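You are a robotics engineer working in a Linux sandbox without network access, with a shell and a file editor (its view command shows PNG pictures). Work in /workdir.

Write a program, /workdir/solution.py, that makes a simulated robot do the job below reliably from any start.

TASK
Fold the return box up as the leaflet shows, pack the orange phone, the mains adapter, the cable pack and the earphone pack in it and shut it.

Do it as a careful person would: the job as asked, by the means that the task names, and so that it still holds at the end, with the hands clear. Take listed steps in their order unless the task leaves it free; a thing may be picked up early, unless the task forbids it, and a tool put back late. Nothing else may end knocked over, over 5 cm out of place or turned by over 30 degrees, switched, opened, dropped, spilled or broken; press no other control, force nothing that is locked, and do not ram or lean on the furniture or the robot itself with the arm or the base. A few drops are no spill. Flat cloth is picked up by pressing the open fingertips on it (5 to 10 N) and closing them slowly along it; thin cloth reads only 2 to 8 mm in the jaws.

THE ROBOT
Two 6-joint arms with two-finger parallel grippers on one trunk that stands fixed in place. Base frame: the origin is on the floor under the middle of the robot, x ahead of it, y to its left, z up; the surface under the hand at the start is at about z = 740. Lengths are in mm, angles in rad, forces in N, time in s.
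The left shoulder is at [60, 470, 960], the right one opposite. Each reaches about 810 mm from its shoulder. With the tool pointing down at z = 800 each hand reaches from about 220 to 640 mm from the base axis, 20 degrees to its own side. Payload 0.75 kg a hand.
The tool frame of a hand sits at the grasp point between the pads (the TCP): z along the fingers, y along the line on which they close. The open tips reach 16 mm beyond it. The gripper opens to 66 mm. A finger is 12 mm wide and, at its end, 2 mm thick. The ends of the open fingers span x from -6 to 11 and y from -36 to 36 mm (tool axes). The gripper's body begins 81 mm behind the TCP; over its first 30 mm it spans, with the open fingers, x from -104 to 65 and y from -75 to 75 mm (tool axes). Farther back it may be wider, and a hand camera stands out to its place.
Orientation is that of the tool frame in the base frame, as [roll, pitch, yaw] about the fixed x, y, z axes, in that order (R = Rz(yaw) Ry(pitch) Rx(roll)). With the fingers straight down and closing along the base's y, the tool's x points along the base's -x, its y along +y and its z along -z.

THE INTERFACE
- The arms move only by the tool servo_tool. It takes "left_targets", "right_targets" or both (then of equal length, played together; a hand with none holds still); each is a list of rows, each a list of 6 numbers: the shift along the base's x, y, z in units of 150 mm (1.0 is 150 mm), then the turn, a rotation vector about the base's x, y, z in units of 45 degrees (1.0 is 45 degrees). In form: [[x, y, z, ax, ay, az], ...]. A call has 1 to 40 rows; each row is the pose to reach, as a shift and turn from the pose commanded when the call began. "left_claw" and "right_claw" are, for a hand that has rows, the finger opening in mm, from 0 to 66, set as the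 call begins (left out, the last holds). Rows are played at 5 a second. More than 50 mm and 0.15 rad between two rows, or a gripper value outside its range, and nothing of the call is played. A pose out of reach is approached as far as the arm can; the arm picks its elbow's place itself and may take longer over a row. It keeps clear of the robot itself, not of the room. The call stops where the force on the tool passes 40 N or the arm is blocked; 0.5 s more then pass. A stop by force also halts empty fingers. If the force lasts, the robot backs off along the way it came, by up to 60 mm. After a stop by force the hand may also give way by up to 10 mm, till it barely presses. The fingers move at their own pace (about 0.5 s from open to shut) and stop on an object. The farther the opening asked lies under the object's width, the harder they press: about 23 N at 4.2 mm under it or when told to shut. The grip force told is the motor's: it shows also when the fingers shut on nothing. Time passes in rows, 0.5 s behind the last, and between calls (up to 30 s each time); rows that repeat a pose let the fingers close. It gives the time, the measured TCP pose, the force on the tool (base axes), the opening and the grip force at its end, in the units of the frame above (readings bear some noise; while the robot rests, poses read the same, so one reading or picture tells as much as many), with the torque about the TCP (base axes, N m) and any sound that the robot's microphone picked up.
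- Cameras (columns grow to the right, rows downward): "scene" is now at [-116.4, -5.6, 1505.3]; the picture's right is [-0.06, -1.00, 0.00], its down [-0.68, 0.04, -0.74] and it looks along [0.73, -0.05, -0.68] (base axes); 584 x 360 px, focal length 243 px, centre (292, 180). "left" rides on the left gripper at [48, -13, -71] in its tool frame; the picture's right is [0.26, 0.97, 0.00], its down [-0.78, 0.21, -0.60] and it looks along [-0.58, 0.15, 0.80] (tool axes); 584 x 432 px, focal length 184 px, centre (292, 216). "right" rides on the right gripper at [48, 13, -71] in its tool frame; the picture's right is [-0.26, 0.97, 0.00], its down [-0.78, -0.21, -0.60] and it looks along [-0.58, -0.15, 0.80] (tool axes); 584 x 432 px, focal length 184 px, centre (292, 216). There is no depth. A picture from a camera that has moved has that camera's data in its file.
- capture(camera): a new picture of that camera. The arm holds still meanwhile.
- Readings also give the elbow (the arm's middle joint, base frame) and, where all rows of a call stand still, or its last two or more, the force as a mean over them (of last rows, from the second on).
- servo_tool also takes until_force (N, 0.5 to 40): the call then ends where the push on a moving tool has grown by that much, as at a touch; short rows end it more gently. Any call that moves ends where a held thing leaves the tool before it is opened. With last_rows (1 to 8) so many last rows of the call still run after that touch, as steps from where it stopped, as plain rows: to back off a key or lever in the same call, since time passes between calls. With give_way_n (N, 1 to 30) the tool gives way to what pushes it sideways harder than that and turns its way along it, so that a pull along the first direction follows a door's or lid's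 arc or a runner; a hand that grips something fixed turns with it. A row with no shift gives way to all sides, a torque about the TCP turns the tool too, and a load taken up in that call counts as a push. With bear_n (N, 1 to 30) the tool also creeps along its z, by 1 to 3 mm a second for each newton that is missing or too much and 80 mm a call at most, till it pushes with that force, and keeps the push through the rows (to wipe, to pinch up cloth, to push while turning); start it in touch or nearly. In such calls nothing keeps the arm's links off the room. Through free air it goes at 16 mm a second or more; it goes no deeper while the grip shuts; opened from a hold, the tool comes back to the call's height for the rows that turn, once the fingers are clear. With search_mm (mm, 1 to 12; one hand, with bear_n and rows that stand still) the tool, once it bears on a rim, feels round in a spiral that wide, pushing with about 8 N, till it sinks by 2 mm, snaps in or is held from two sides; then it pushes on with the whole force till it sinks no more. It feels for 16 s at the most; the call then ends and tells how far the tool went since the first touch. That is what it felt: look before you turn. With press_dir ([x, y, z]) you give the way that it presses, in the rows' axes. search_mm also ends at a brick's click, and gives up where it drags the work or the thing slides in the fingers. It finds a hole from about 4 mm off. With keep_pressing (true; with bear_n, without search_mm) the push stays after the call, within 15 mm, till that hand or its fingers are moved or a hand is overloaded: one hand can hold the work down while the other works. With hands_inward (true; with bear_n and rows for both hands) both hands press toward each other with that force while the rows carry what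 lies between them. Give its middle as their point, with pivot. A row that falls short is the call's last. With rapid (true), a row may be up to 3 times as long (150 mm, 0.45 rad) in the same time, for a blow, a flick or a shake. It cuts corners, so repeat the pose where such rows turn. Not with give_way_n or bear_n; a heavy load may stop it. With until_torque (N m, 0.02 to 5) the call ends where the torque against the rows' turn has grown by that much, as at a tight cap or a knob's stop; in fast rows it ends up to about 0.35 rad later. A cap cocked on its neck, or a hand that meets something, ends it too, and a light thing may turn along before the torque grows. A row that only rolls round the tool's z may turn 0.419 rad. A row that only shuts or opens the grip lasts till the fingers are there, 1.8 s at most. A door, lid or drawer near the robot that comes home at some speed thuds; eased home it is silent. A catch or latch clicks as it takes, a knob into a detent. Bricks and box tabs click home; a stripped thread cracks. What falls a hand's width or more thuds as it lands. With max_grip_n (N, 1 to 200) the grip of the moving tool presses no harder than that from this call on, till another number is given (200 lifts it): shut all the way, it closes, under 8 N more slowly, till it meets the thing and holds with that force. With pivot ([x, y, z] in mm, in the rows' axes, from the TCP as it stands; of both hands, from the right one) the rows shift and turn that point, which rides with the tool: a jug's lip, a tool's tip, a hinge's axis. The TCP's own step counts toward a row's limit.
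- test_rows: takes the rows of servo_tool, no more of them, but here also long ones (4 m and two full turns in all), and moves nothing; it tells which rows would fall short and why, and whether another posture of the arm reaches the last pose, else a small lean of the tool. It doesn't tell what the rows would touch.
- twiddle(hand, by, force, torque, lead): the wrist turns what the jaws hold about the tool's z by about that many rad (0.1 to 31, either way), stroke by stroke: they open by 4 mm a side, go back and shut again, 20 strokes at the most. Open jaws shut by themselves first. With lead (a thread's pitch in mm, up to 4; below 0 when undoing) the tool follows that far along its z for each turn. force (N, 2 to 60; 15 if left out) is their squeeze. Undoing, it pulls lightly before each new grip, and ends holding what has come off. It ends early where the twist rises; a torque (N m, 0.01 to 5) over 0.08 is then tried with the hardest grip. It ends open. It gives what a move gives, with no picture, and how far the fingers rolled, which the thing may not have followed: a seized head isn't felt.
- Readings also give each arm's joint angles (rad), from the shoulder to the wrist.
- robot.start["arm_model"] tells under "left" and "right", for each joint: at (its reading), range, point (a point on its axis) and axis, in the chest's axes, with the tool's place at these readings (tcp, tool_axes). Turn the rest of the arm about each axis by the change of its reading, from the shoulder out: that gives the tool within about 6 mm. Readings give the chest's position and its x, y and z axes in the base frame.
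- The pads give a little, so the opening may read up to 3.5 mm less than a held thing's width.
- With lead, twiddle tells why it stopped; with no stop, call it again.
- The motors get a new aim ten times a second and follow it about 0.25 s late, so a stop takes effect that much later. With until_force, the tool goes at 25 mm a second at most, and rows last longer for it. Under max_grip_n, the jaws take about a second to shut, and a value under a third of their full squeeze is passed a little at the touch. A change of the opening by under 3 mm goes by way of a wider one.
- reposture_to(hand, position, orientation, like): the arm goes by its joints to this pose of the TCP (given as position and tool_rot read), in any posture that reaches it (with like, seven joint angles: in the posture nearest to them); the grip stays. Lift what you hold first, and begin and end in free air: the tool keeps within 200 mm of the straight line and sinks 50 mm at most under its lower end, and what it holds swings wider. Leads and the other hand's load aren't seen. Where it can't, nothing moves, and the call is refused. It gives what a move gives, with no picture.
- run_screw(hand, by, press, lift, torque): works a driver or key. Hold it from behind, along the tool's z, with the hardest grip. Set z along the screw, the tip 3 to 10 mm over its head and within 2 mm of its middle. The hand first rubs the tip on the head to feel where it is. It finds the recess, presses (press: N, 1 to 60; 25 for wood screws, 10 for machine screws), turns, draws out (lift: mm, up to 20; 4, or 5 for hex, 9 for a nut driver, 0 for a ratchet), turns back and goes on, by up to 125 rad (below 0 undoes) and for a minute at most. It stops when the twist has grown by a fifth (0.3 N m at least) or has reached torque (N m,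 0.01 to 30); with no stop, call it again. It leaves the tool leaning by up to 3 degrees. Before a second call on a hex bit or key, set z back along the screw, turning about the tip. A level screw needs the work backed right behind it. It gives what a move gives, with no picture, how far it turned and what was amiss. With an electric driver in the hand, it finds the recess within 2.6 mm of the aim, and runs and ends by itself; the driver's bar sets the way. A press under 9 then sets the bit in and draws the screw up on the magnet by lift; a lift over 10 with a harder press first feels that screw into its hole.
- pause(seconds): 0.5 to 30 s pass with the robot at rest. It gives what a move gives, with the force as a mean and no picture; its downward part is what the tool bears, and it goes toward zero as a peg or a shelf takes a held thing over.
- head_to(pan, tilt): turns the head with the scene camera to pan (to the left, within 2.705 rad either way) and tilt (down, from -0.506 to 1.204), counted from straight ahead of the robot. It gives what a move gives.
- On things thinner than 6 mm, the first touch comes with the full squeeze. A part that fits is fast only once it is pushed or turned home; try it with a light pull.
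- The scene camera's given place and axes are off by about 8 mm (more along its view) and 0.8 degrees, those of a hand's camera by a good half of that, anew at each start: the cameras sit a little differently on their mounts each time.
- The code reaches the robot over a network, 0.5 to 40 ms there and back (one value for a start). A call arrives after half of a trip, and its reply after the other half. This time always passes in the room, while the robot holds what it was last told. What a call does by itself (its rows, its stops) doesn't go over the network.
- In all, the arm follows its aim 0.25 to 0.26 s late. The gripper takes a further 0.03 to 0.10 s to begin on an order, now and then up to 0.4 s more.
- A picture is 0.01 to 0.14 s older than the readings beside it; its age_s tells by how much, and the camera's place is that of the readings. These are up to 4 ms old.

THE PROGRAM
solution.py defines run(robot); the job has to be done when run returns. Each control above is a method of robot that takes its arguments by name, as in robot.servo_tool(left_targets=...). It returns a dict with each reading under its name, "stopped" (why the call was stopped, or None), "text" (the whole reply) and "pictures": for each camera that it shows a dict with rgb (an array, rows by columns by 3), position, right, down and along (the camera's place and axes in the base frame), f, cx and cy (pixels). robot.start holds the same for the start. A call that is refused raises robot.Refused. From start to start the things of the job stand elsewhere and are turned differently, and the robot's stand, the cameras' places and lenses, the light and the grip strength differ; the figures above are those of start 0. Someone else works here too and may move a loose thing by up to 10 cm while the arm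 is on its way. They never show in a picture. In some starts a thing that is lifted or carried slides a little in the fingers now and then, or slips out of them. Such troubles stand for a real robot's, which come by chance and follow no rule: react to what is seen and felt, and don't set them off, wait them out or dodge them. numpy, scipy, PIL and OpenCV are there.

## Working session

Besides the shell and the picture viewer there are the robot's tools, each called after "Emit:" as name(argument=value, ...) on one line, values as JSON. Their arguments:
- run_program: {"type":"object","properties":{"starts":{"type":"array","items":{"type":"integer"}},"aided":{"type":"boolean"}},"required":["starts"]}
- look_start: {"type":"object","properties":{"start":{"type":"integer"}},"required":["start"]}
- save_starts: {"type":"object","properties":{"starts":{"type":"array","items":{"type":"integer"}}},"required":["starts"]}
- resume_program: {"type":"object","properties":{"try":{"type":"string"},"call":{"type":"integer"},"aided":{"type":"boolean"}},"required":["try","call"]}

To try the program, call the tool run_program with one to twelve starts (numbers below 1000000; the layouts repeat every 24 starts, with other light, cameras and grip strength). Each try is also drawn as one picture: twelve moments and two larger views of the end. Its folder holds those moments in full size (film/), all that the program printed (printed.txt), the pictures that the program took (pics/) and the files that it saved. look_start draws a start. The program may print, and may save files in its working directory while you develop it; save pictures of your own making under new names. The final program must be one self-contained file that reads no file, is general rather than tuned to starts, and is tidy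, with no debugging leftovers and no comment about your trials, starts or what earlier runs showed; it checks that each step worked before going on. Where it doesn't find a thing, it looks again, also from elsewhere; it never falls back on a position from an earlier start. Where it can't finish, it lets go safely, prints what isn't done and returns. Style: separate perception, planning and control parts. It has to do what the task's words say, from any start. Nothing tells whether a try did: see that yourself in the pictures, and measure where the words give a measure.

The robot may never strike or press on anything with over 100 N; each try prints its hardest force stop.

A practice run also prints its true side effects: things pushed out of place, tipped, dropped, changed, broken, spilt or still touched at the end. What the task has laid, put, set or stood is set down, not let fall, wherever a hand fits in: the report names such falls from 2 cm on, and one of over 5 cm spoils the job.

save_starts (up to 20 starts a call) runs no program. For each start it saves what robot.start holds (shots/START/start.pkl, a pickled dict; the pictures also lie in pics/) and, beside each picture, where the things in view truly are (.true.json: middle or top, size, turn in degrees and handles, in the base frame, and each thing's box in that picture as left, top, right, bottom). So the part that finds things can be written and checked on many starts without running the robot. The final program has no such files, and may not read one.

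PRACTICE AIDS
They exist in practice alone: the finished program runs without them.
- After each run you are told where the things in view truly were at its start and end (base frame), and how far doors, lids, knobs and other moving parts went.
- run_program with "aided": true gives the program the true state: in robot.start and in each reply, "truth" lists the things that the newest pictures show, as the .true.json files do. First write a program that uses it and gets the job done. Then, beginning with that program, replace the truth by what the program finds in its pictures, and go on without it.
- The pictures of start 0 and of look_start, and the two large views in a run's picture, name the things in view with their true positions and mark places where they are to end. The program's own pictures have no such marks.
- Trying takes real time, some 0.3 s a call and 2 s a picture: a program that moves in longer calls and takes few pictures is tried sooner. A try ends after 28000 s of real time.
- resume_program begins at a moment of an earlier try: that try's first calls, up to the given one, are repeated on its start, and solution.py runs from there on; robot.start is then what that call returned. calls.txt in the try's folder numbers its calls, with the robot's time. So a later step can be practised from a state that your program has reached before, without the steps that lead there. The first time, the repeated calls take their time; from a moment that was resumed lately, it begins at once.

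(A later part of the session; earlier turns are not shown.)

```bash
            self.fold_edge(self.back, Edge([name], 45 * EY, (0, 36)), self.top_for(name, 138, 82, 160))

    def swing_ears(self, hand, names, top, want):
        hands = self.hands
        for name in names:
            def swing():
                return ear_swing(name, self.box.angles[PANELS[name].parent] + 4, self.box.angles[name], top)
            top = self.top_for(name, top, want, 170)
            hands.approach(hand, swing()[0], 55.0)
            rows = swing()
            hands.go({hand: rows[0]}, 12.0)
            self.box.expect(name, rest_after(top), 30.0)
            hands.work(hand, rows, 3)
            self.arms.wait(4)
            hands.play({hand: rows[-2:-11:-1]}, touch=[hand])
            hands.rise([hand], 85.0)
            hands.look(hand)

    def fold_front_ears(self, names):
        self.hands.hold(self.back, hold_stance(0, 105, (0, 25)), 16.0)
        self.swing_ears(self.front, names, 132, 74)

    def fold_back_ears(self, names):
        """They must stand square, or the back wall jams on their tips."""
        if self.box.angles["front wall"] > 60:
            self.grip_wall()
        else:
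            self.hands.hold(self.front, hold_stance(0, -108, (0, -25)), 16.0)
        self.swing_ears(self.back, names, 164, 93)
        if not self.hands.holder:
            self.let_wall_go()

    def raise_front(self):
        hands, hand, edge = self.hands, self.front, Edge(FRONT, 0 * EY, (8, 0))
        self.lift_edge(hand, edge, [0.0, 25.0, 22.0], 3.0, 9.0)
        rows = plough(edge, 110.0, 78.0, 108.0)
        hands.travel({hand: rows[0].but(22 * UP)}, 25.0)
        hands.land({hand: rows[0]})
        for name, angle, spread in zip(FRONT, (55, 15, 20), (20, 5.5, 9)):
            self.box.expect(name, angle, spread)
        hands.work(hand, rows)
        self.arms.wait(3)
        hands.play({hand: [s.but(push=(0, 0, 0)) for s in rows[:-12:-1]]}, touch=[hand])
        hands.go({hand: hands.stance[hand].but(-25 * EY + 20 * UP)})

    def lock_front(self):
        """Roll the inner wall over, draw it in against the ears and press its tabs home."""
        hands, hand = self.hands, self.front
        rows = roll_over(self.angles(FRONT))
        hands.travel({hand: rows[0].but(-6 * EY + 6 * UP)}, 110.0)
        self.arms.heard = ""
        for name, angle, spread in zip(FRONT, (70, 45, 55), (20, 20, 20)):
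            self.box.expect(name, angle, spread)
        hands.guide(hand, rows)
        hands.guide(hand, reach_behind())
        hands.work(hand, pinch_wall(), 1)
        hands.set_fingers(hand, 0.0)
        if self.arms[hand].opening > 13:
            raise Trouble("the inner wall does not come in")
        hands.nudge(hand, [-UP * min(k, 4) for k in range(1, 8)], 0, max_grip_n=3)
        over = Stance(hands.tip(hand) * [1, 1, 0], (0, 0), EX, opening=24.0)
        hands.set_fingers(hand, over.opening, max_grip_n=200)
        self.arms[hand].settle()
        hands.play({hand: [over.but(z * UP) for z in (10, 25, 45, 65)]})
        over = over.but(3.5 * EY, opening=0.0)
        hands.play({hand: [over.but(z * UP) for z in (65, 62, 59, 56)]
                    + [over.but(51 * UP, push=-press * UP) for press in (4, 8, 12, 16, 20, 24)]})
        self.clicks += self.arms.heard.count("click")
        if self.clicks:
            for name in ("wall top", "inner wall", "near front ear", "far front ear"):
                self.box.expect(name, 90.0, 2.0)
            for name, spread in (("front wall", 8.0), ("near side", 4.0), ("far side", 4.0)):
                self.box.expect(name, 88.0, spread)

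    def fold_front(self):
        hands = self.hands
        hands.hold(self.back, hold_stance(0, 42, (0, 44)).but(opening=30.0))
        if self.box.angles["front wall"] < 40:
            self.raise_front()
        hands.travel({self.front: Stance((0, -150, 110), (8, -10), EX, opening=WIDE)})
        hands.look(self.front)
        if self.box.angles["front wall"] < 35:
            raise Trouble("the front wall does not rise")
        self.lock_front()

    def grip_wall(self):
        hands, hand = self.hands, self.front
        hands.approach(hand, wall_grip(), 50.0)
        hands.go({hand: wall_grip()}, 10.0)
        hands.play({hand: [wall_grip(0.0)]}, rest=3, touch=[hand])
        if not 3 < self.arms[hand].opening < 14:
            raise Trouble("the front wall is not in the grip")

    def let_wall_go(self):
        self.hands.set_fingers(self.front, wall_grip().opening)

    def slide_box(self, goal):
        self.grip_wall()
        path = [self.hands.pose(self.front, wall_grip(0.0), place) for place in slide_path(self.box.place, goal, 10.0)]
        self.box.moved_to(goal, 9.0)
        self.arms.follow({self.front: path}, touch=[self.front])
        self.let_wall_go()

    def crease_wing(self, side):
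        name = f"{side} wing"
        if side == "near":
            self.hands.hold(self.back, hold_stance(-60, 220, (0, 42)))
            self.fold_edge(self.front, Edge([name], 0 * EY, (0, -30)), self.top_for(name, 175, 96, 182))
        else:
            self.hands.hold(self.front, hold_stance(0, 172, (0, -43)))
            self.fold_edge(self.back, Edge([name], 28 * EY, (0, 40)), self.top_for(name, 167, 96, 182))

    def crease_flap(self):
        """The flap stays short of square: pressing on the front wall, it will keep the lid shut."""
        self.hands.hold(self.front, hold_stance(0, 172, (0, -43)))
        self.fold_edge(self.back, Edge(["flap"], 0 * EY, (10, 0), 24.0), self.top_for("flap", 122, 68, 135), 30.0)

    def lift_by_flap(self):
        hands, hand = self.hands, self.back
        back, flap = self.angles(["back wall", "flap"])
        hands.approach(hand, on_flap(back, flap, 30.0), 45.0)
        back, flap = self.angles(["back wall", "flap"])
        hands.go({hand: on_flap(back, flap, 30.0)}, 10.0)
        rows = [on_flap(b, f, 0.0, pull) for b, f, pull in blend([(back, flap, 0), (back + 4, flap - 2, 5), (42, flap - 9, 5)], 7.0)]
        hands.play({hand: rows[:1] * 3}, touch=[hand])
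        self.box.expect("back wall", 19.0, 9.0)
        self.box.expect("lid", 1.0, 3.0)
        hands.work(hand, rows, 3)
        self.arms.wait(3)
        hands.play({hand: rows[-2:4:-1] + [on_flap(20, flap, 36.0)] * 3}, touch=[hand])
        hands.go({hand: on_flap(20, flap, 36.0).but((0, -20, 45))})
        hands.look(hand)

    def raise_back(self):
        hands, hand = self.hands, self.back
        self.grip_wall()
        if self.box.angles["back wall"] < 12:
            self.lift_by_flap()
        if self.box.angles["back wall"] < 10:
            raise Trouble("the lid does not lift")
        rows = push_lid([(6, 0), (20, 20), (92, 20)])
        hands.travel({hand: rows[0].but(60 * EY)}, 150.0 + 2 * max(0.0, self.box.angles["back wall"] - 20))
        self.box.expect("back wall", 44.0, 14.0)
        self.box.expect("lid", 7.0, 5.0)
        hands.work(hand, rows, 2)
        self.arms.wait(4)
        hands.play({hand: rows[:4:-1]}, touch=[hand])
        hands.go({hand: rows[5].but(60 * EY)})
        self.let_wall_go()

    def bring_lid(self):
        """The back hand pushes the lid over, while the front one keeps the box from sliding."""
        hands, front, back = self.hands, self.front, self.back
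        hands.approach(front, backstop(-1).but(-15 * EY), 60.0, 120.0)
        wall, lid = self.angles(["back wall", "lid"])
        rows = (push_lid([(wall - 6, lid), (92, 24)], along=110.0) + push_lid([(92, 30), (91, 38)], along=90.0)
                + push_lid([(91, 45)], along=70.0) + push_lid([(90, 52), (89, 64)], along=55.0))
        hands.go({front: backstop(-1).but(-8 * EY)}, 12.0)
        hands.go({front: backstop(-1)}, 5.0)
        hands.travel({back: rows[0].but(60 * EY)}, 240.0)
        hands.work(back, rows, 3)
        self.box.expect("back wall", 89.0, 2.0)
        self.box.expect("lid", 62.0, 8.0)

    def tuck_flap(self):
        """The front hand takes over the lid, bends the flap in and lowers it behind the front wall."""
        hands, front, back = self.hands, self.front, self.back
        hands.go({front: backstop(-1).but((0, -60, 10))})
        hands.travel({front: astride_corner(62, self.box.angles["flap"], 5.0).but((0, -35, 25))}, 135.0)
        hands.look(front)
        lid, flap = self.angles(["lid", "flap"])
        hands.go({front: astride_corner(lid - 1, flap, 5.0)}, 8.0)
        hands.go({back: hands.stance[back].but((0, 70, 10))})
        hands.travel({back: backstop(1).but(12 * EY)}, 70.0)
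        hands.go({back: backstop(1).but(-1 * EY)}, 5.0, touch=[back])
        for lid, bend in ((64, flap + 5), (64, 90), (64, 104), (64, 118), (68, 118), (72, 118), (76, 116), (79, 114)):
            hands.play({front: [astride_corner(lid, bend, push=3.0)]}, touch=[front])
        hands.play({front: [astride_corner(79, 90, 6.0)]}, touch=[front])

    def press_lid(self):
        hands, hand = self.hands, self.front
        press = Stance((0, -45, 51), (0, -25), EY, opening=WIDE, lowest=True)
        hands.travel({hand: press.but(50 * UP)}, 100.0)
        hands.go({hand: press}, 6.0, touch=[hand])
        hands.play({hand: [press.but(push=-8 * UP)]}, rest=2)
        self.arms.wait(4)

    def shut(self):
        try:
            self.bring_lid()
            self.tuck_flap()
            self.press_lid()
            self.hands.go({self.back: backstop(1).but(25 * EY)})
            self.hands.rise(HANDS, 150.0)
        finally:
            self.box.expect("back wall", 75.0, 14.0)
            self.box.expect("lid", 70.0, 22.0)
            for name in ("near wing", "far wing", "flap"):
                self.box.expect(name, self.box.angles[name], 5.0)
E
cat > src/packer.py <<'E'
from hands import *

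LOW_CARRY, OVER_WALL = 30.0, 60.0


class Packer:
    """Picks the items up and sets them down, and carries them no higher than it must."""

    def __init__(self, hands):
        self.hands, self.arms, self.eyes, self.box = hands, hands.arms, hands.eyes, hands.box

    def move(self, hand, poses, speed=30.0, **options):
        starts = [self.arms[hand].goal] + poses
        self.arms.follow({hand: [p for a, b in zip(starts, poses) for p in line(a, b, speed)]}, **options)

    def in_box(self, name):
        return self.eyes.items[name][2, 3] > TABLE_Z + 1

    def pick(self, name, hand, choose):
        """Look at the item from above till it stays where it was seen, then take it. Return the grip."""
        arm, height = self.arms[hand], 85.0
        arm.contact = np.array([TIP_X, 0.0, TIP_Z])
        for _ in range(6):
            pose = self.eyes.items[name]
            grip = choose(name, pose, hand, arm.chain)
            if grip is None:
                raise Trouble(f"the {name} lies too far out")
            hover = within_reach(arm.chain, raised(grip.tool, height))
            self.move(hand, [hover], claws={hand: WIDE})
            if not self.eyes.see_item(hand, name):
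                raise Trouble(f"the {name} is not where it was")
            stayed = np.linalg.norm(self.eyes.items[name][:2, 3] - pose[:2, 3]) < 14
            if stayed and height < 85:
                break
            height = 85.0 if not stayed else 58.0 if self.in_box(name) else 38.0
        grip = choose(name, self.eyes.items[name], hand, arm.chain) or grip
        opening = min(WIDE, grip.width + (10 if self.in_box(name) else 20))
        self.move(hand, [raised(grip.tool, height - 8)], 10.0, claws={hand: opening})
        self.move(hand, [grip.tool], 8.0, touch=[hand])
        if arm.pose()[2, 3] > grip.tool[2, 3] + 7:
            raise Trouble(f"a finger came down on the {name}")
        self.arms.follow({hand: []}, {hand: 0.0}, touch=[hand], rest=3)
        if abs(arm.opening - grip.width + 1) > 5:
            raise Trouble(f"the {name} is not in the grip")
        self.arms.carrying = True
        self.eyes.items.pop(name)
        return grip

    def holds(self, grip):
        return self.arms[grip.hand].opening > grip.width - 8

    def carry(self, grip, poses, speed=22.0):
        """Take the item through these poses; if the hand is stopped on the way, set it down where it is."""
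        chain = self.arms[grip.hand].chain
        try:
            self.move(grip.hand, [within_reach(chain, grip.tool_for(pose)) for pose in poses], speed)
        except Trouble:
            self.arms.follow({grip.hand: []}, touch=[grip.hand], rest=3)
            if self.holds(grip):
                self.arms.touch_down([grip.hand], 90.0)
            raise
        if not self.holds(grip):
            raise Trouble(f"the {grip.name} slipped out")

    def regauge(self, grip):
        """The item may have slid between the fingers."""
        tool = self.arms[grip.hand].pose()
        held = tool @ grip.in_hand
        seen = self.eyes.see_held(grip.hand, grip.name, upright(*held[:2, 3], heading(held[:3, 0]), held[2, 3]))
        if seen is not None:
            grip.in_hand = grip.in_hand @ frame(None, (np.clip(apply(inverse(held), seen[:3, 3])[0], -20, 20), 0, 0))

    def put(self, grip, pose):
        hand, arm = grip.hand, self.arms[grip.hand]
        self.carry(grip, [raised(pose, 10.0)], 12.0)
        self.arms.carrying = False
        self.move(hand, [raised(grip.tool_for(pose), -0.5)], 4.0, touch=[hand])
        self.arms.follow({hand: []}, {hand: arm.opening + 8}, touch=[hand], rest=2)
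        self.eyes.items[grip.name] = pose
        self.move(hand, [within_reach(arm.chain, raised(arm.goal, 60.0))], 14.0)

    def set_aside(self, name, keep_clear):
        """Move an item to the nearest free place outside these ground cells."""
        hand, table = nearer_hand(self.eyes.items[name]), self.eyes.table
        bare = table.bare | (footprint(item_corners(name, self.eyes.items[name]), 20.0) & (clearance(table.top) > 6))
        for other, pose in self.eyes.items.items():
            bare &= ~footprint(item_corners(other, pose), 8.0) | (other == name)
        grip = self.pick(name, hand, any_grip)
        lift = OVER_WALL if grip.item[2, 3] > TABLE_Z + 1 else LOW_CARRY
        spot = free_spot(grip, bare & ~keep_clear, bare | box_footprint([self.box.place], {}, 20.0), self.arms[hand].chain)
        spot = grip.item if spot is None else spot
        self.carry(grip, [raised(grip.item, lift), raised(spot, lift)])
        self.put(grip, spot)

    def pack(self, name, hand):
        grip = self.pick(name, hand, packing_grip)
        slot = slot_pose(name, self.box.place, hand)
        if grip.item[2, 3] > TABLE_Z + 1:
            way = [raised(grip.item, LOW_CARRY)]
        else:
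            gate = gate_pose(name, self.box.place, hand)
            way = [raised(grip.item, LOW_CARRY), raised(gate, LOW_CARRY), raised(gate, OVER_WALL)]
        self.carry(grip, way + [raised(slot, OVER_WALL - 15 * (len(way) == 1))])
        self.regauge(grip)
        slot = slot_pose(name, self.box.place, hand)
        self.carry(grip, [raised(slot, 40.0)], 12.0)
        self.put(grip, slot)
E
cat >> src/layout.py <<'E'


def gate_pose(name, place, hand):
    """Where an item waits beside the box before it goes over the side wall."""
    slot = slot_pose(name, place, hand)
    sign = np.sign(slot[:3, 0] @ place[:3, 0])
    return frame(slot[:3, :3], apply(place, [sign * (125 + ITEMS[name][0] / 2), -10, -HALF_CARD]))


def within_reach(chain, pose):
    """The same tool pose, tilted toward the shoulder about the fingertips if it lies too far out."""
    tip = apply(pose, [TIP_X, 0, TIP_Z])
    axis = unit(np.cross(UP, chain.points[1] - tip))
    tilted = (turn_about(tip, axis * np.radians(tilt)) @ pose for tilt in range(0, 40, 3))
    return next((p for p in tilted if chain.spare_reach(p) > 2.5), pose)
E
cat > src/job.py <<'E'
from eyes import *
from folder import *
from packer import *


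class Unfinished(Exception):
    """The job cannot go on."""


class Job:
    """The steps in the leaflet's order. Each is checked in the pictures and tried again if it did not take."""

    def __init__(self, robot):
        self.arms = Arms(robot)
        self.eyes = Eyes(robot, self.arms)
        self.hands = Hands(self.arms, self.eyes)
        self.packer = Packer(self.hands)
        self.box, self.folder, self.layout = self.eyes.box, None, None
        self.packed = []

    def review(self):
        """With the hands out of the way, look the box over."""
        self.hands.park()
        if not self.eyes.find_box(5.0):
            raise Unfinished("the box is not in sight")

    def step(self, task, done, work, tries=4, needed=True):
        """Work till done(n) holds; it may ask for less after n tries."""
        for count in range(tries + 1):
            if done(count):
                return
            if count < tries:
                try:
                    work()
                    self.review()
                except Trouble as trouble:
                    print(f"Trouble while trying to {task}: {trouble}")
                    self.hands.withdraw()
                    self.review()
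        if needed:
            raise Unfinished(f"could not {task}")

    def lies_at(self, place, count):
        miss = difference(place, self.box.place)
        return np.linalg.norm(miss[:2]) < 7 + 3 * count and np.degrees(abs(miss[5])) < 3 + 1.5 * count

    def short(self, names, angle):
        return [name for name in names if self.box.angles[name] < angle]

    def stands(self, names, angle, slack=3.0):
        return lambda count: not self.short(names, angle - slack * count)

    def find_loose_items(self):
        self.eyes.read_table()
        missing = self.eyes.find_items([name for name in ITEMS if name not in self.packed])
        if missing:
            print("Not in sight:", ", ".join(missing))

    def get_ready(self):
        """Find the blank, and let each hand's camera learn its arm's errors from it."""
        self.hands.park()
        if not self.eyes.find_blank():
            raise Unfinished("the blank is not in sight")
        for hand in HANDS:
            for pose in survey_poses(hand, apply(self.box.place, [0, 61, 0])):
                self.arms.go({hand: pose}, rest=2)
                self.eyes.look(hand, 0.0)
            self.arms.go({hand: PARKING[hand]})
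        self.review()
        self.find_loose_items()
        self.folder = Folder(self.hands)
        self.layout = Layout(self.eyes.table, self.box, self.eyes.items)

    def make_room(self):
        def in_the_way():
            area = self.layout.work_area()
            return [name for name, pose in self.eyes.items.items() if (footprint(item_corners(name, pose)) & area).any()]

        def is_clear(count):
            if count:
                self.find_loose_items()
            return not in_the_way()

        self.step("make room for the blank", is_clear,
                  lambda: self.packer.set_aside(in_the_way()[0], self.layout.work_area()), 7, needed=False)

    def place_blank(self):
        self.step("lay the blank straight", lambda count: self.lies_at(self.layout.home, count),
                  lambda: self.folder.drag_blank(self.layout.home), needed=False)

    def place_box(self, place):
        self.step("slide the box", lambda count: self.lies_at(place, count), lambda: self.folder.slide_box(place), 3, needed=False)

    def fold_sides(self):
        for side in SIDES:
            self.step(f"fold up the {side} side", self.stands([f"{side} side"], 74), lambda: self.folder.fold_side(side), 5)

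    def fold_ears(self):
        front, back = ([f"{side} {end} ear" for side in SIDES] for end in ("front", "back"))
        self.step("fold in the front ears", self.stands(front, 64), lambda: self.folder.fold_front_ears(self.short(front, 64)))
        self.step("fold in the back ears", self.stands(back, 84), lambda: self.folder.fold_back_ears(self.short(back, 84)))

    def fold_front(self):
        self.step("lock the front wall", lambda count: self.folder.clicks and not self.short(["front wall"], 80),
                  self.folder.fold_front, 6)

    def crease_lid(self):
        self.place_box(self.layout.lid)
        for side in SIDES:
            self.step(f"crease the {side} wing", self.stands([f"{side} wing"], 91, 1.5), lambda: self.folder.crease_wing(side), 5)
        self.step("crease the flap", self.stands(["flap"], 58), self.folder.crease_flap, 5)

    def raise_back(self):
        ears = [f"{side} back ear" for side in SIDES]
        self.place_box(self.layout.closing)
        self.step("square the back ears", self.stands(ears, 89, 2.0), lambda: self.folder.fold_back_ears(self.short(ears, 89)), 2, False)
        self.step("raise the back wall", self.stands(["back wall"], 34, 2.0), self.folder.raise_back)

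    def pack_item(self, name):
        def is_in(count):
            self.find_loose_items()
            return name in self.eyes.items and lies_inside(name, self.eyes.items[name], self.box.place, count / 2)

        def work():
            if name not in self.eyes.items:
                raise Trouble(f"the {name} is not in sight")
            pose = self.eyes.items[name]
            hand = nearer_hand(pose)
            if packing_grip(name, pose, hand, self.arms[hand].chain):
                self.packer.pack(name, hand)
            else:
                self.packer.set_aside(name, box_footprint([self.box.place], self.box.angles, 50.0))

        self.step(f"pack the {name}", is_in, work, 6)
        self.packed.append(name)

    def pack(self):
        self.place_box(self.layout.packing)
        for name in SLOTS:
            self.pack_item(name)
        self.eyes.items.clear()
        self.place_box(self.layout.closing)

    def shut(self):
        def is_shut(count):
            return count and self.box.spread("lid") < self.box.KNOWN and sum(self.folder.angles(["back wall", "lid"])) > 174

        self.step("shut the box", is_shut, self.folder.shut)

    STAGES = ("get_ready", "make_room", "place_blank", "fold_sides", "fold_ears", "fold_front", "crease_lid", "raise_back", "pack", "shut")
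E
python - <<'E'
s=open('/workdir/src/plan.py').read()
s=s.replace("def ear_swing(name, side_angle, top, height=22.0, radius=46.0, lean=20.0):","def ear_swing(name, side_angle, rest, top, height=22.0, radius=46.0):")
s=s.replace("np.r_[np.arange(-14, top - 3, 9.0), top]:\n        place = folded({panel.parent","np.r_[np.arange(min(rest, 75) - 16, top - 3, 9.0), top]:\n        place = folded({panel.parent")
s=s.replace("    rows = []\n    for angle in np.r_[np.arange(min(rest","    rows, lean = [], 35.0 if end > 0 else 20.0\n    for angle in np.r_[np.arange(min(rest")
open('/workdir/src/plan.py','w').write(s)
E
cat > src/devrun.py <<'E'
from devjob import *
import job as J, eyes as E, things, copy, traceback
np.set_printoptions(precision=1,suppress=True,linewidth=250)
class Log:
    def __init__(s,robot): s.r=robot; s.start=robot.start; s.Refused=robot.Refused; s.n=0; s.B=TrueBox(); s.B.update(robot.start); s.calls=[]; s.looks=[]; s.clock=0; s.last=robot.start
    def __getattr__(s,name):
        f=getattr(s.r,name)
        def call(**kw):
            r=f(**kw); s.n+=1; s.B.update(r); s.clock=r.get('clock',s.clock); s.last=r
            s.calls.append((s.n,name,where(),{k:v for k,v in r.items() if k not in('pictures','text','truth')},dict(s.B.angles),s.B.place))
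            if r.get('stopped'): say(f'  !{s.n} STOP',r['stopped'][:90],where())
            if r.get('heard'): say(f'  !{s.n} heard',r['heard'],where())
            if 'out of reach' in r.get('text',''): say(f'  !{s.n} OOR',[x for x in r['text'].split('\n') if 'out of reach' in x][0][-110:],where())
            return r
        return call
def where(): return '>'.join([f.name for f in traceback.extract_stack() if f.filename.endswith(('folder.py','packer.py'))][-2:])
L=None
def diff(box):
    B=L.B
    if B.place is None: return ''
    d=box.place[:2,3]-B.place[:2,3]; a=np.degrees(np.cross(B.place[:3,1],box.place[:3,1])[2]); out=[f'e{d[0]:.0f},{d[1]:.0f},{a:.1f}']
    for n,v in box.angles.items():
        t=B.angles[n]; sp=box.spread(n)
        if abs(v-t)>3.5 or sp>box.KNOWN or abs(t-SHOWN.get(n,0))>2.5: out.append(f"{abbr(n)}{t:.0f}{'' if n in B.seen else '?'}:{v:.0f}"+(f'~{sp:.0f}' if sp>3 else '')); SHOWN[n]=t
    return ' '.join(out)
SHOWN={}
_take,_follow,_search,_step,_held=E.Eyes.take,E.Eyes.follow_box,E.Eyes.search,J.Job.step,E.Eyes.see_held
def take(s,camera):
    b=s.box; snap=dict(state=b.state.copy(),doubt=b.doubt.copy(),mirror=b.mirror,greys=dict(b.greys),fits=dict(b.finger_fits),items=dict(s.items),arms={h:(a.q,a.offsets,a.opening,a.free) for h,a in s.arms.arm.items()})
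    v=_take(s,camera); p=dict(L.last['pictures'][camera]); p['rgb']=cv2.imencode('.png',p['rgb'])[1]
    L.looks.append(dict(n=L.n,camera=camera,snap=snap,pic=p,true=copy.deepcopy(L.B),where=where())); return v
def follow(s,view,shift):
    s.box.note=None; r=_follow(s,view,shift); L.looks[-1].update(shift=shift,after=s.box.state.copy()); f=s.box.fit
    say(f"  {L.n}{view.camera[0]} {f.count}/{f.share:.2f}{ {True:'',False:' FAIL',None:' none'}[r]}",diff(s.box),where().split('>')[-1]); return r
def ierr(name,P):
    t=L.B.items.get(name)
    if not t or P is None: return str(P is not None)
    yaw=np.radians(t['yaw']+90*(t['size'][1]>t['size'][0])); a=(np.degrees(heading(P[:3,0])-yaw)+90)%180-90; d=P[:2,3]-t['centre'][:2]
    return f"{t['centre']} t{t['tilt']} e{d[0]:.0f},{d[1]:.0f},{a:.0f}".replace('.0','')
def search(s,view,name,within=True):
    r=_search(s,view,name,within); t=L.B.items.get(name)
    if view.camera!='scene' or not r or (t and np.linalg.norm(s.items[name][:2,3]-t['centre'][:2])>18): say('    item',name[:5],view.camera[0],ierr(name,s.items[name]) if r else 'NOT FOUND',getattr(view,'note',''))
    return r
def held(s,hand,name,pose):
    r=_held(s,hand,name,pose); say('    held',name[:5],'guess',ierr(name,pose),f'z{pose[2,3]+ITEMS[name][2]/2:.0f} seen',ierr(name,r)); return r
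def step(s,task,done,work,*a,**k):
    def w(): say(f'- {task} @{L.n}'); work()
    return _step(s,task,done,w,*a,**k)
E.Eyes.take,E.Eyes.follow_box,E.Eyes.search,J.Job.step,E.Eyes.see_held=take,follow,search,step,held
import hands as H; J.print=H.print=lambda *a: say('  !!',*a)
def attach(job,r): job.arms.robot=job.eyes.robot=r
def make(last=None,extra=None):
    def run(robot):
        global L
        L=Log(robot); stages=list(J.Job.STAGES); first=0; SHOWN.clear()
        if os.path.exists('/workdir/from.txt'):
            r,name=open('/workdir/from.txt').read().split()
            job,L.n,L.B=pickle.load(open(glob.glob('/workdir/runs/'+r+'*')[0]+f'/{name}.snap','rb')); attach(job,L); first=stages.index(name)+1
        else: job=J.Job(L)
        try:
            for name in stages[first:stages.index(last)+1 if last else None]:
                getattr(job,name)()
                if name=='get_ready': say('edge',round(job.layout.edge),'home',job.layout.home[0,3],'lid',job.layout.lid[0,3])
                say('==',name,'call',L.n,f'clock {L.clock:.0f}',L.B if L.B.place is not None else '')
                attach(job,None); pickle.dump((job,L.n,L.B),open(f'{name}.snap','wb')); attach(job,L)
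            if extra: extra(job,L)
        except Exception: say(traceback.format_exc(-3))
        finally:
            if L.B.place is not None: say('END',L.B,*[f"{n[:3]}{apply(inverse(L.B.place),t['centre']).round()}" for n,t in L.B.items.items() if n in ITEMS])
            st={k:v for k,v in robot.start.items()}; pickle.dump((st,L.calls,L.looks),open('log.pkl','wb'))
            if 'truth' in robot.start and 'dry' not in os.getcwd(): robot.head_to(pan=2.0,tilt=-0.5)
    return run
E
cat > solution.py <<'E'
import sys; sys.path.insert(0,'/workdir/src')
import devrun
run=devrun.make()
E
cat > dry.py <<'E'
import sys,pickle,runpy,os,json; sys.path.insert(0,'/workdir/src')
from job import *; import ctl, traceback, job as J
from clash import hand_gap
np.set_printoptions(precision=2,suppress=True,linewidth=200)
def where(): return '>'.join([f.name for f in traceback.extract_stack() if f.filename.endswith(('folder.py','packer.py','hands.py'))])
class Fake:
    class Refused(Exception): pass
    def __init__(s,start):
        s.start=start; s.r=dict(start); s.arm={h:ctl.Arm(start,h) for h in HANDS}; s.n=0; s.w=None
        s.cmd={h:s.arm[h].told for h in HANDS}; s.q={h:s.arm[h].q for h in HANDS}; s.lo={h:[] for h in HANDS}; s.warn={}
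    def note(s,kind,v):
        k=(kind,where()); s.warn[k]=min(s.warn.get(k,1e9),v)
    def servo_tool(s,**k):
        s.n+=1; r=dict(s.r); r['stopped']=None; r['heard']='click'
        n=len(k.get('left_targets',k.get('right_targets')))
        for i in sorted(set(list(range(0,n,2))+[n-1])):
            T=[displaced(s.cmd[h],np.array(k[h+'_targets'][i])*ctl.ROW_UNITS) if h+'_targets' in k else s.cmd[h] for h in HANDS]
            w=[k.get(h+'_claw',r[h+'_gripper_width']) for h in HANDS]
            if np.linalg.norm(T[0][:3,3]-T[1][:3,3])<300 and (g:=hand_gap(T[0],w[0],T[1],w[1]))<25: s.note('gap',g)
            for h,P in zip(HANDS,T):
                c=s.arm[h].chain
                if h+'_targets' not in k: continue
                if c.spare_reach(P)<8: s.note('reach '+h,c.spare_reach(P))
                if c.wrist_bend(P)<.2: s.note('bend '+h,c.wrist_bend(P))
        for h in HANDS:
            if h+'_targets' not in k: continue
            c0=s.cmd[h]; a=s.arm[h]; rows=k[h+'_targets']; assert 1<=len(rows)<=40
            for row in rows:
                s.cmd[h]=displaced(c0,np.array(row)*ctl.ROW_UNITS); s.q[h],_=a.chain.solve(s.cmd[h],s.q[h]); s.lo[h].append(s.q[h])
            q=s.q[h]+a.weight_torques(s.q[h])[0]*np.array([0,2.9,1.5,10,10,0])*1e-3
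            P=a.chain.forward(q)[0]; r[h+'_position']=list(P[:3,3]); r[h+'_tool_rot']=list(Rotation.from_matrix(P[:3,:3]).as_euler('xyz')); r[h+'_joint angles']=list(np.insert(q,2,0)); r[h+'_contact_force']=[0,0,23]
            if h+'_claw' in k:
                wh=where(); r[h+'_gripper_width']=k[h+'_claw'] or (9 if 'grip_wall' in wh or 'lock_front' in wh else s.w if 'pick' in wh else 36 if 'prise' in wh else 0)
        s.r=r; return r
    def capture(s,camera): return s.start
    def pause(s,seconds): return s.r
    def head_to(s,**k): return s.r
def dry(n):
    st=pickle.load(open(f'/workdir/shots/{n}/start.pkl','rb')); f=Fake(st); job=Job(f); e=job.eyes; T={}
    for c in('scene','left','right'): T.update({t['name']:t for t in json.load(open(f'/workdir/shots/{n}/pics/000_{c}.true.json'))['things']})
    e.find_blank(); e.read_table()
    e.items={k:upright(*t['centre'][:2],np.radians(t['yaw']+90*(t['size'][1]>t['size'][0])),TABLE_Z) for k,t in T.items() if k in ITEMS}
    def known(*a):
        for k in CREASES: e.box.expect(k,e.box.angles[k],1.)
        return True
    def see(hand,name): f.w=ITEMS[name][1]; return True
    e.find_blank=e.look=e.find_box=known; e.see_item=see; e.see_held=lambda *a:None; job.find_loose_items=lambda:None
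    ex=e.box.expect; e.box.expect=lambda k,a,s: ex(k,a*(1.6 if 'prise' in where() else 1)+(18 if where().endswith('shut') and s>10 else 0),s)
    put=job.packer.put
    def p(g,pose):
        if pose[2,3]<741: print('  aside',g.name,g.item[:2,3].round(),'->',pose[:2,3].round(),'lean',np.degrees(np.arccos(-g.tool[2,2])).round())
        put(g,pose)
    job.packer.put=p
    try:
        for s in (job.STAGES if len(sys.argv)<5 else ('get_ready','make_room')): getattr(job,s)()
    except Unfinished as x: print('UNFINISHED',x)
    print(n,f.n,'calls edge',round(job.layout.edge),'home',job.layout.home[0,3],'lid',job.layout.lid[0,3],'q5',[np.abs(np.array(f.lo[h])[:,5]).max().round(2) for h in HANDS])
    for k,v in f.warn.items(): print('    ',*k,round(v,2))
for n in sys.argv[1:]: dry(n)
E
time python dry.py 0
```

```text
  aside cable pack [ 383. -351.] -> [ 490. -384.] lean 8.0
0 596 calls edge 246 home 412.0 lid 400.0 q5 [np.float64(2.43), np.float64(2.6)]
     gap fold_side>fold_edge>lift_edge>prise>work>play 23.28
     gap fold_side>fold_edge>lift_edge>prise>nudge 23.28
     gap fold_side>fold_edge>lift_edge>prise>set_fingers>nudge 23.28
     gap fold_side>fold_edge>play 3.04
     gap fold_front>lock_front>guide>play 19.36
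     gap fold_front>lock_front>work>play 21.34
     gap crease_flap>fold_edge>lift_edge>prise>work>play 3.56
     gap crease_flap>fold_edge>lift_edge>prise>nudge 4.41
     gap crease_flap>fold_edge>lift_edge>prise>set_fingers>nudge 4.41
     gap crease_flap>fold_edge>lift_edge>prise>go 14.3
     gap crease_flap>fold_edge>play 14.2
     gap raise_back>work>play 23.57
     gap raise_back>play 23.57
     gap shut>tuck_flap>go 9.36
real	0m12.215s
user	0m12.060s
sys	0m0.248s
```

```bash
cd /workdir && ls && wc -l src/*.py *.py && cat solution.py && cat devrun.py src/devrun.py 2>/dev/null | head -200
```

```text
boxposes.pkl
cal.pkl
cal1.py
cal2.py
dry.py
ident.py
ident2.py
ident3.py
ident4.py
last.sh
lg.py
lt.py
old_solution.py
pics
runs
shots
show.py
solution.py
src
src_old
src_old2
start0
tcal.py
tcv.py
tf.py
tflex.py
ti0.py
ti1.py
ti2.py
ti3.py
tv.py
v
    99 src/blank.py
    23 src/clash.py
   229 src/ctl.py
    32 src/dev.py
    42 src/devjob.py
    72 src/devrun.py
    27 src/exp1.py
    91 src/eyes.py
   283 src/folder.py
   145 src/hands.py
   150 src/job.py
   151 src/kin.py
   164 src/layout.py
    53 src/model0.py
    33 src/opt.py
   107 src/packer.py
   191 src/plan.py
    22 src/plot.py
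    24 src/rec.py
   432 src/see.py
   158 src/things.py
    33 cal1.py
    29 cal2.py
    59 dry.py
    25 ident.py
    25 ident2.py
    24 ident3.py
    35 ident4.py
    10 lg.py
     9 lt.py
     3 old_solution.py
    13 show.py
     3 solution.py
    26 tcal.py
    17 tcv.py
    48 tf.py
    29 tflex.py
    21 ti0.py
    17 ti1.py
    29 ti2.py
    11 ti3.py
    10 tv.py
  3004 total
import sys; sys.path.insert(0,'/workdir/src')
import devrun
run=devrun.make()
from devjob import *
import job as J, eyes as E, things, copy, traceback
np.set_printoptions(precision=1,suppress=True,linewidth=250)
class Log:
    def __init__(s,robot): s.r=robot; s.start=robot.start; s.Refused=robot.Refused; s.n=0; s.B=TrueBox(); s.B.update(robot.start); s.calls=[]; s.looks=[]; s.clock=0; s.last=robot.start
    def __getattr__(s,name):
        f=getattr(s.r,name)
        def call(**kw):
            r=f(**kw); s.n+=1; s.B.update(r); s.clock=r.get('clock',s.clock); s.last=r
            s.calls.append((s.n,name,where(),{k:v for k,v in r.items() if k not in('pictures','text','truth')},dict(s.B.angles),s.B.place))
            if r.get('stopped'): say(f'  !{s.n} STOP',r['stopped'][:90],where())
            if r.get('heard'): say(f'  !{s.n} heard',r['heard'],where())
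            if 'out of reach' in r.get('text',''): say(f'  !{s.n} OOR',[x for x in r['text'].split('\n') if 'out of reach' in x][0][-110:],where())
            return r
        return call
def where(): return '>'.join([f.name for f in traceback.extract_stack() if f.filename.endswith(('folder.py','packer.py'))][-2:])
L=None
def diff(box):
    B=L.B
    if B.place is None: return ''
    d=box.place[:2,3]-B.place[:2,3]; a=np.degrees(np.cross(B.place[:3,1],box.place[:3,1])[2]); out=[f'e{d[0]:.0f},{d[1]:.0f},{a:.1f}']
    for n,v in box.angles.items():
        t=B.angles[n]; sp=box.spread(n)
        if abs(v-t)>3.5 or sp>box.KNOWN or abs(t-SHOWN.get(n,0))>2.5: out.append(f"{abbr(n)}{t:.0f}{'' if n in B.seen else '?'}:{v:.0f}"+(f'~{sp:.0f}' if sp>3 else '')); SHOWN[n]=t
    return ' '.join(out)
SHOWN={}
_take,_follow,_search,_step,_held=E.Eyes.take,E.Eyes.follow_box,E.Eyes.search,J.Job.step,E.Eyes.see_held
def take(s,camera):
    b=s.box; snap=dict(state=b.state.copy(),doubt=b.doubt.copy(),mirror=b.mirror,greys=dict(b.greys),fits=dict(b.finger_fits),items=dict(s.items),arms={h:(a.q,a.offsets,a.opening,a.free) for h,a in s.arms.arm.items()})
    v=_take(s,camera); p=dict(L.last['pictures'][camera]); p['rgb']=cv2.imencode('.png',p['rgb'])[1]
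    L.looks.append(dict(n=L.n,camera=camera,snap=snap,pic=p,true=copy.deepcopy(L.B),where=where())); return v
def follow(s,view,shift):
    s.box.note=None; r=_follow(s,view,shift); L.looks[-1].update(shift=shift,after=s.box.state.copy()); f=s.box.fit
    say(f"  {L.n}{view.camera[0]} {f.count}/{f.share:.2f}{ {True:'',False:' FAIL',None:' none'}[r]}",diff(s.box),where().split('>')[-1]); return r
def ierr(name,P):
    t=L.B.items.get(name)
    if not t or P is None: return str(P is not None)
    yaw=np.radians(t['yaw']+90*(t['size'][1]>t['size'][0])); a=(np.degrees(heading(P[:3,0])-yaw)+90)%180-90; d=P[:2,3]-t['centre'][:2]
    return f"{t['centre']} t{t['tilt']} e{d[0]:.0f},{d[1]:.0f},{a:.0f}".replace('.0','')
def search(s,view,name,within=True):
    r=_search(s,view,name,within); t=L.B.items.get(name)
    if view.camera!='scene' or not r or (t and np.linalg.norm(s.items[name][:2,3]-t['centre'][:2])>18): say('    item',name[:5],view.camera[0],ierr(name,s.items[name]) if r else 'NOT FOUND',getattr(view,'note',''))
    return r
def held(s,hand,name,pose):
    r=_held(s,hand,name,pose); say('    held',name[:5],'guess',ierr(name,pose),f'z{pose[2,3]+ITEMS[name][2]/2:.0f} seen',ierr(name,r)); return r
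def step(s,task,done,work,*a,**k):
    def w(): say(f'- {task} @{L.n}'); work()
    return _step(s,task,done,w,*a,**k)
E.Eyes.take,E.Eyes.follow_box,E.Eyes.search,J.Job.step,E.Eyes.see_held=take,follow,search,step,held
import hands as H; J.print=H.print=lambda *a: say('  !!',*a)
def attach(job,r): job.arms.robot=job.eyes.robot=r
def make(last=None,extra=None):
    def run(robot):
        global L
        L=Log(robot); stages=list(J.Job.STAGES); first=0; SHOWN.clear()
        if os.path.exists('/workdir/from.txt'):
            r,name=open('/workdir/from.txt').read().split()
            job,L.n,L.B=pickle.load(open(glob.glob('/workdir/runs/'+r+'*')[0]+f'/{name}.snap','rb')); attach(job,L); first=stages.index(name)+1
        else: job=J.Job(L)
        try:
            for name in stages[first:stages.index(last)+1 if last else None]:
                getattr(job,name)()
                if name=='get_ready': say('edge',round(job.layout.edge),'home',job.layout.home[0,3],'lid',job.layout.lid[0,3])
                say('==',name,'call',L.n,f'clock {L.clock:.0f}',L.B if L.B.place is not None else '')
                attach(job,None); pickle.dump((job,L.n,L.B),open(f'{name}.snap','wb')); attach(job,L)
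            if extra: extra(job,L)
        except Exception: say(traceback.format_exc(-3))
        finally:
            if L.B.place is not None: say('END',L.B,*[f"{n[:3]}{apply(inverse(L.B.place),t['centre']).round()}" for n,t in L.B.items.items() if n in ITEMS])
            st={k:v for k,v in robot.start.items()}; pickle.dump((st,L.calls,L.looks),open('log.pkl','wb'))
            if 'truth' in robot.start and 'dry' not in os.getcwd(): robot.head_to(pan=2.0,tilt=-0.5)
    return run
```

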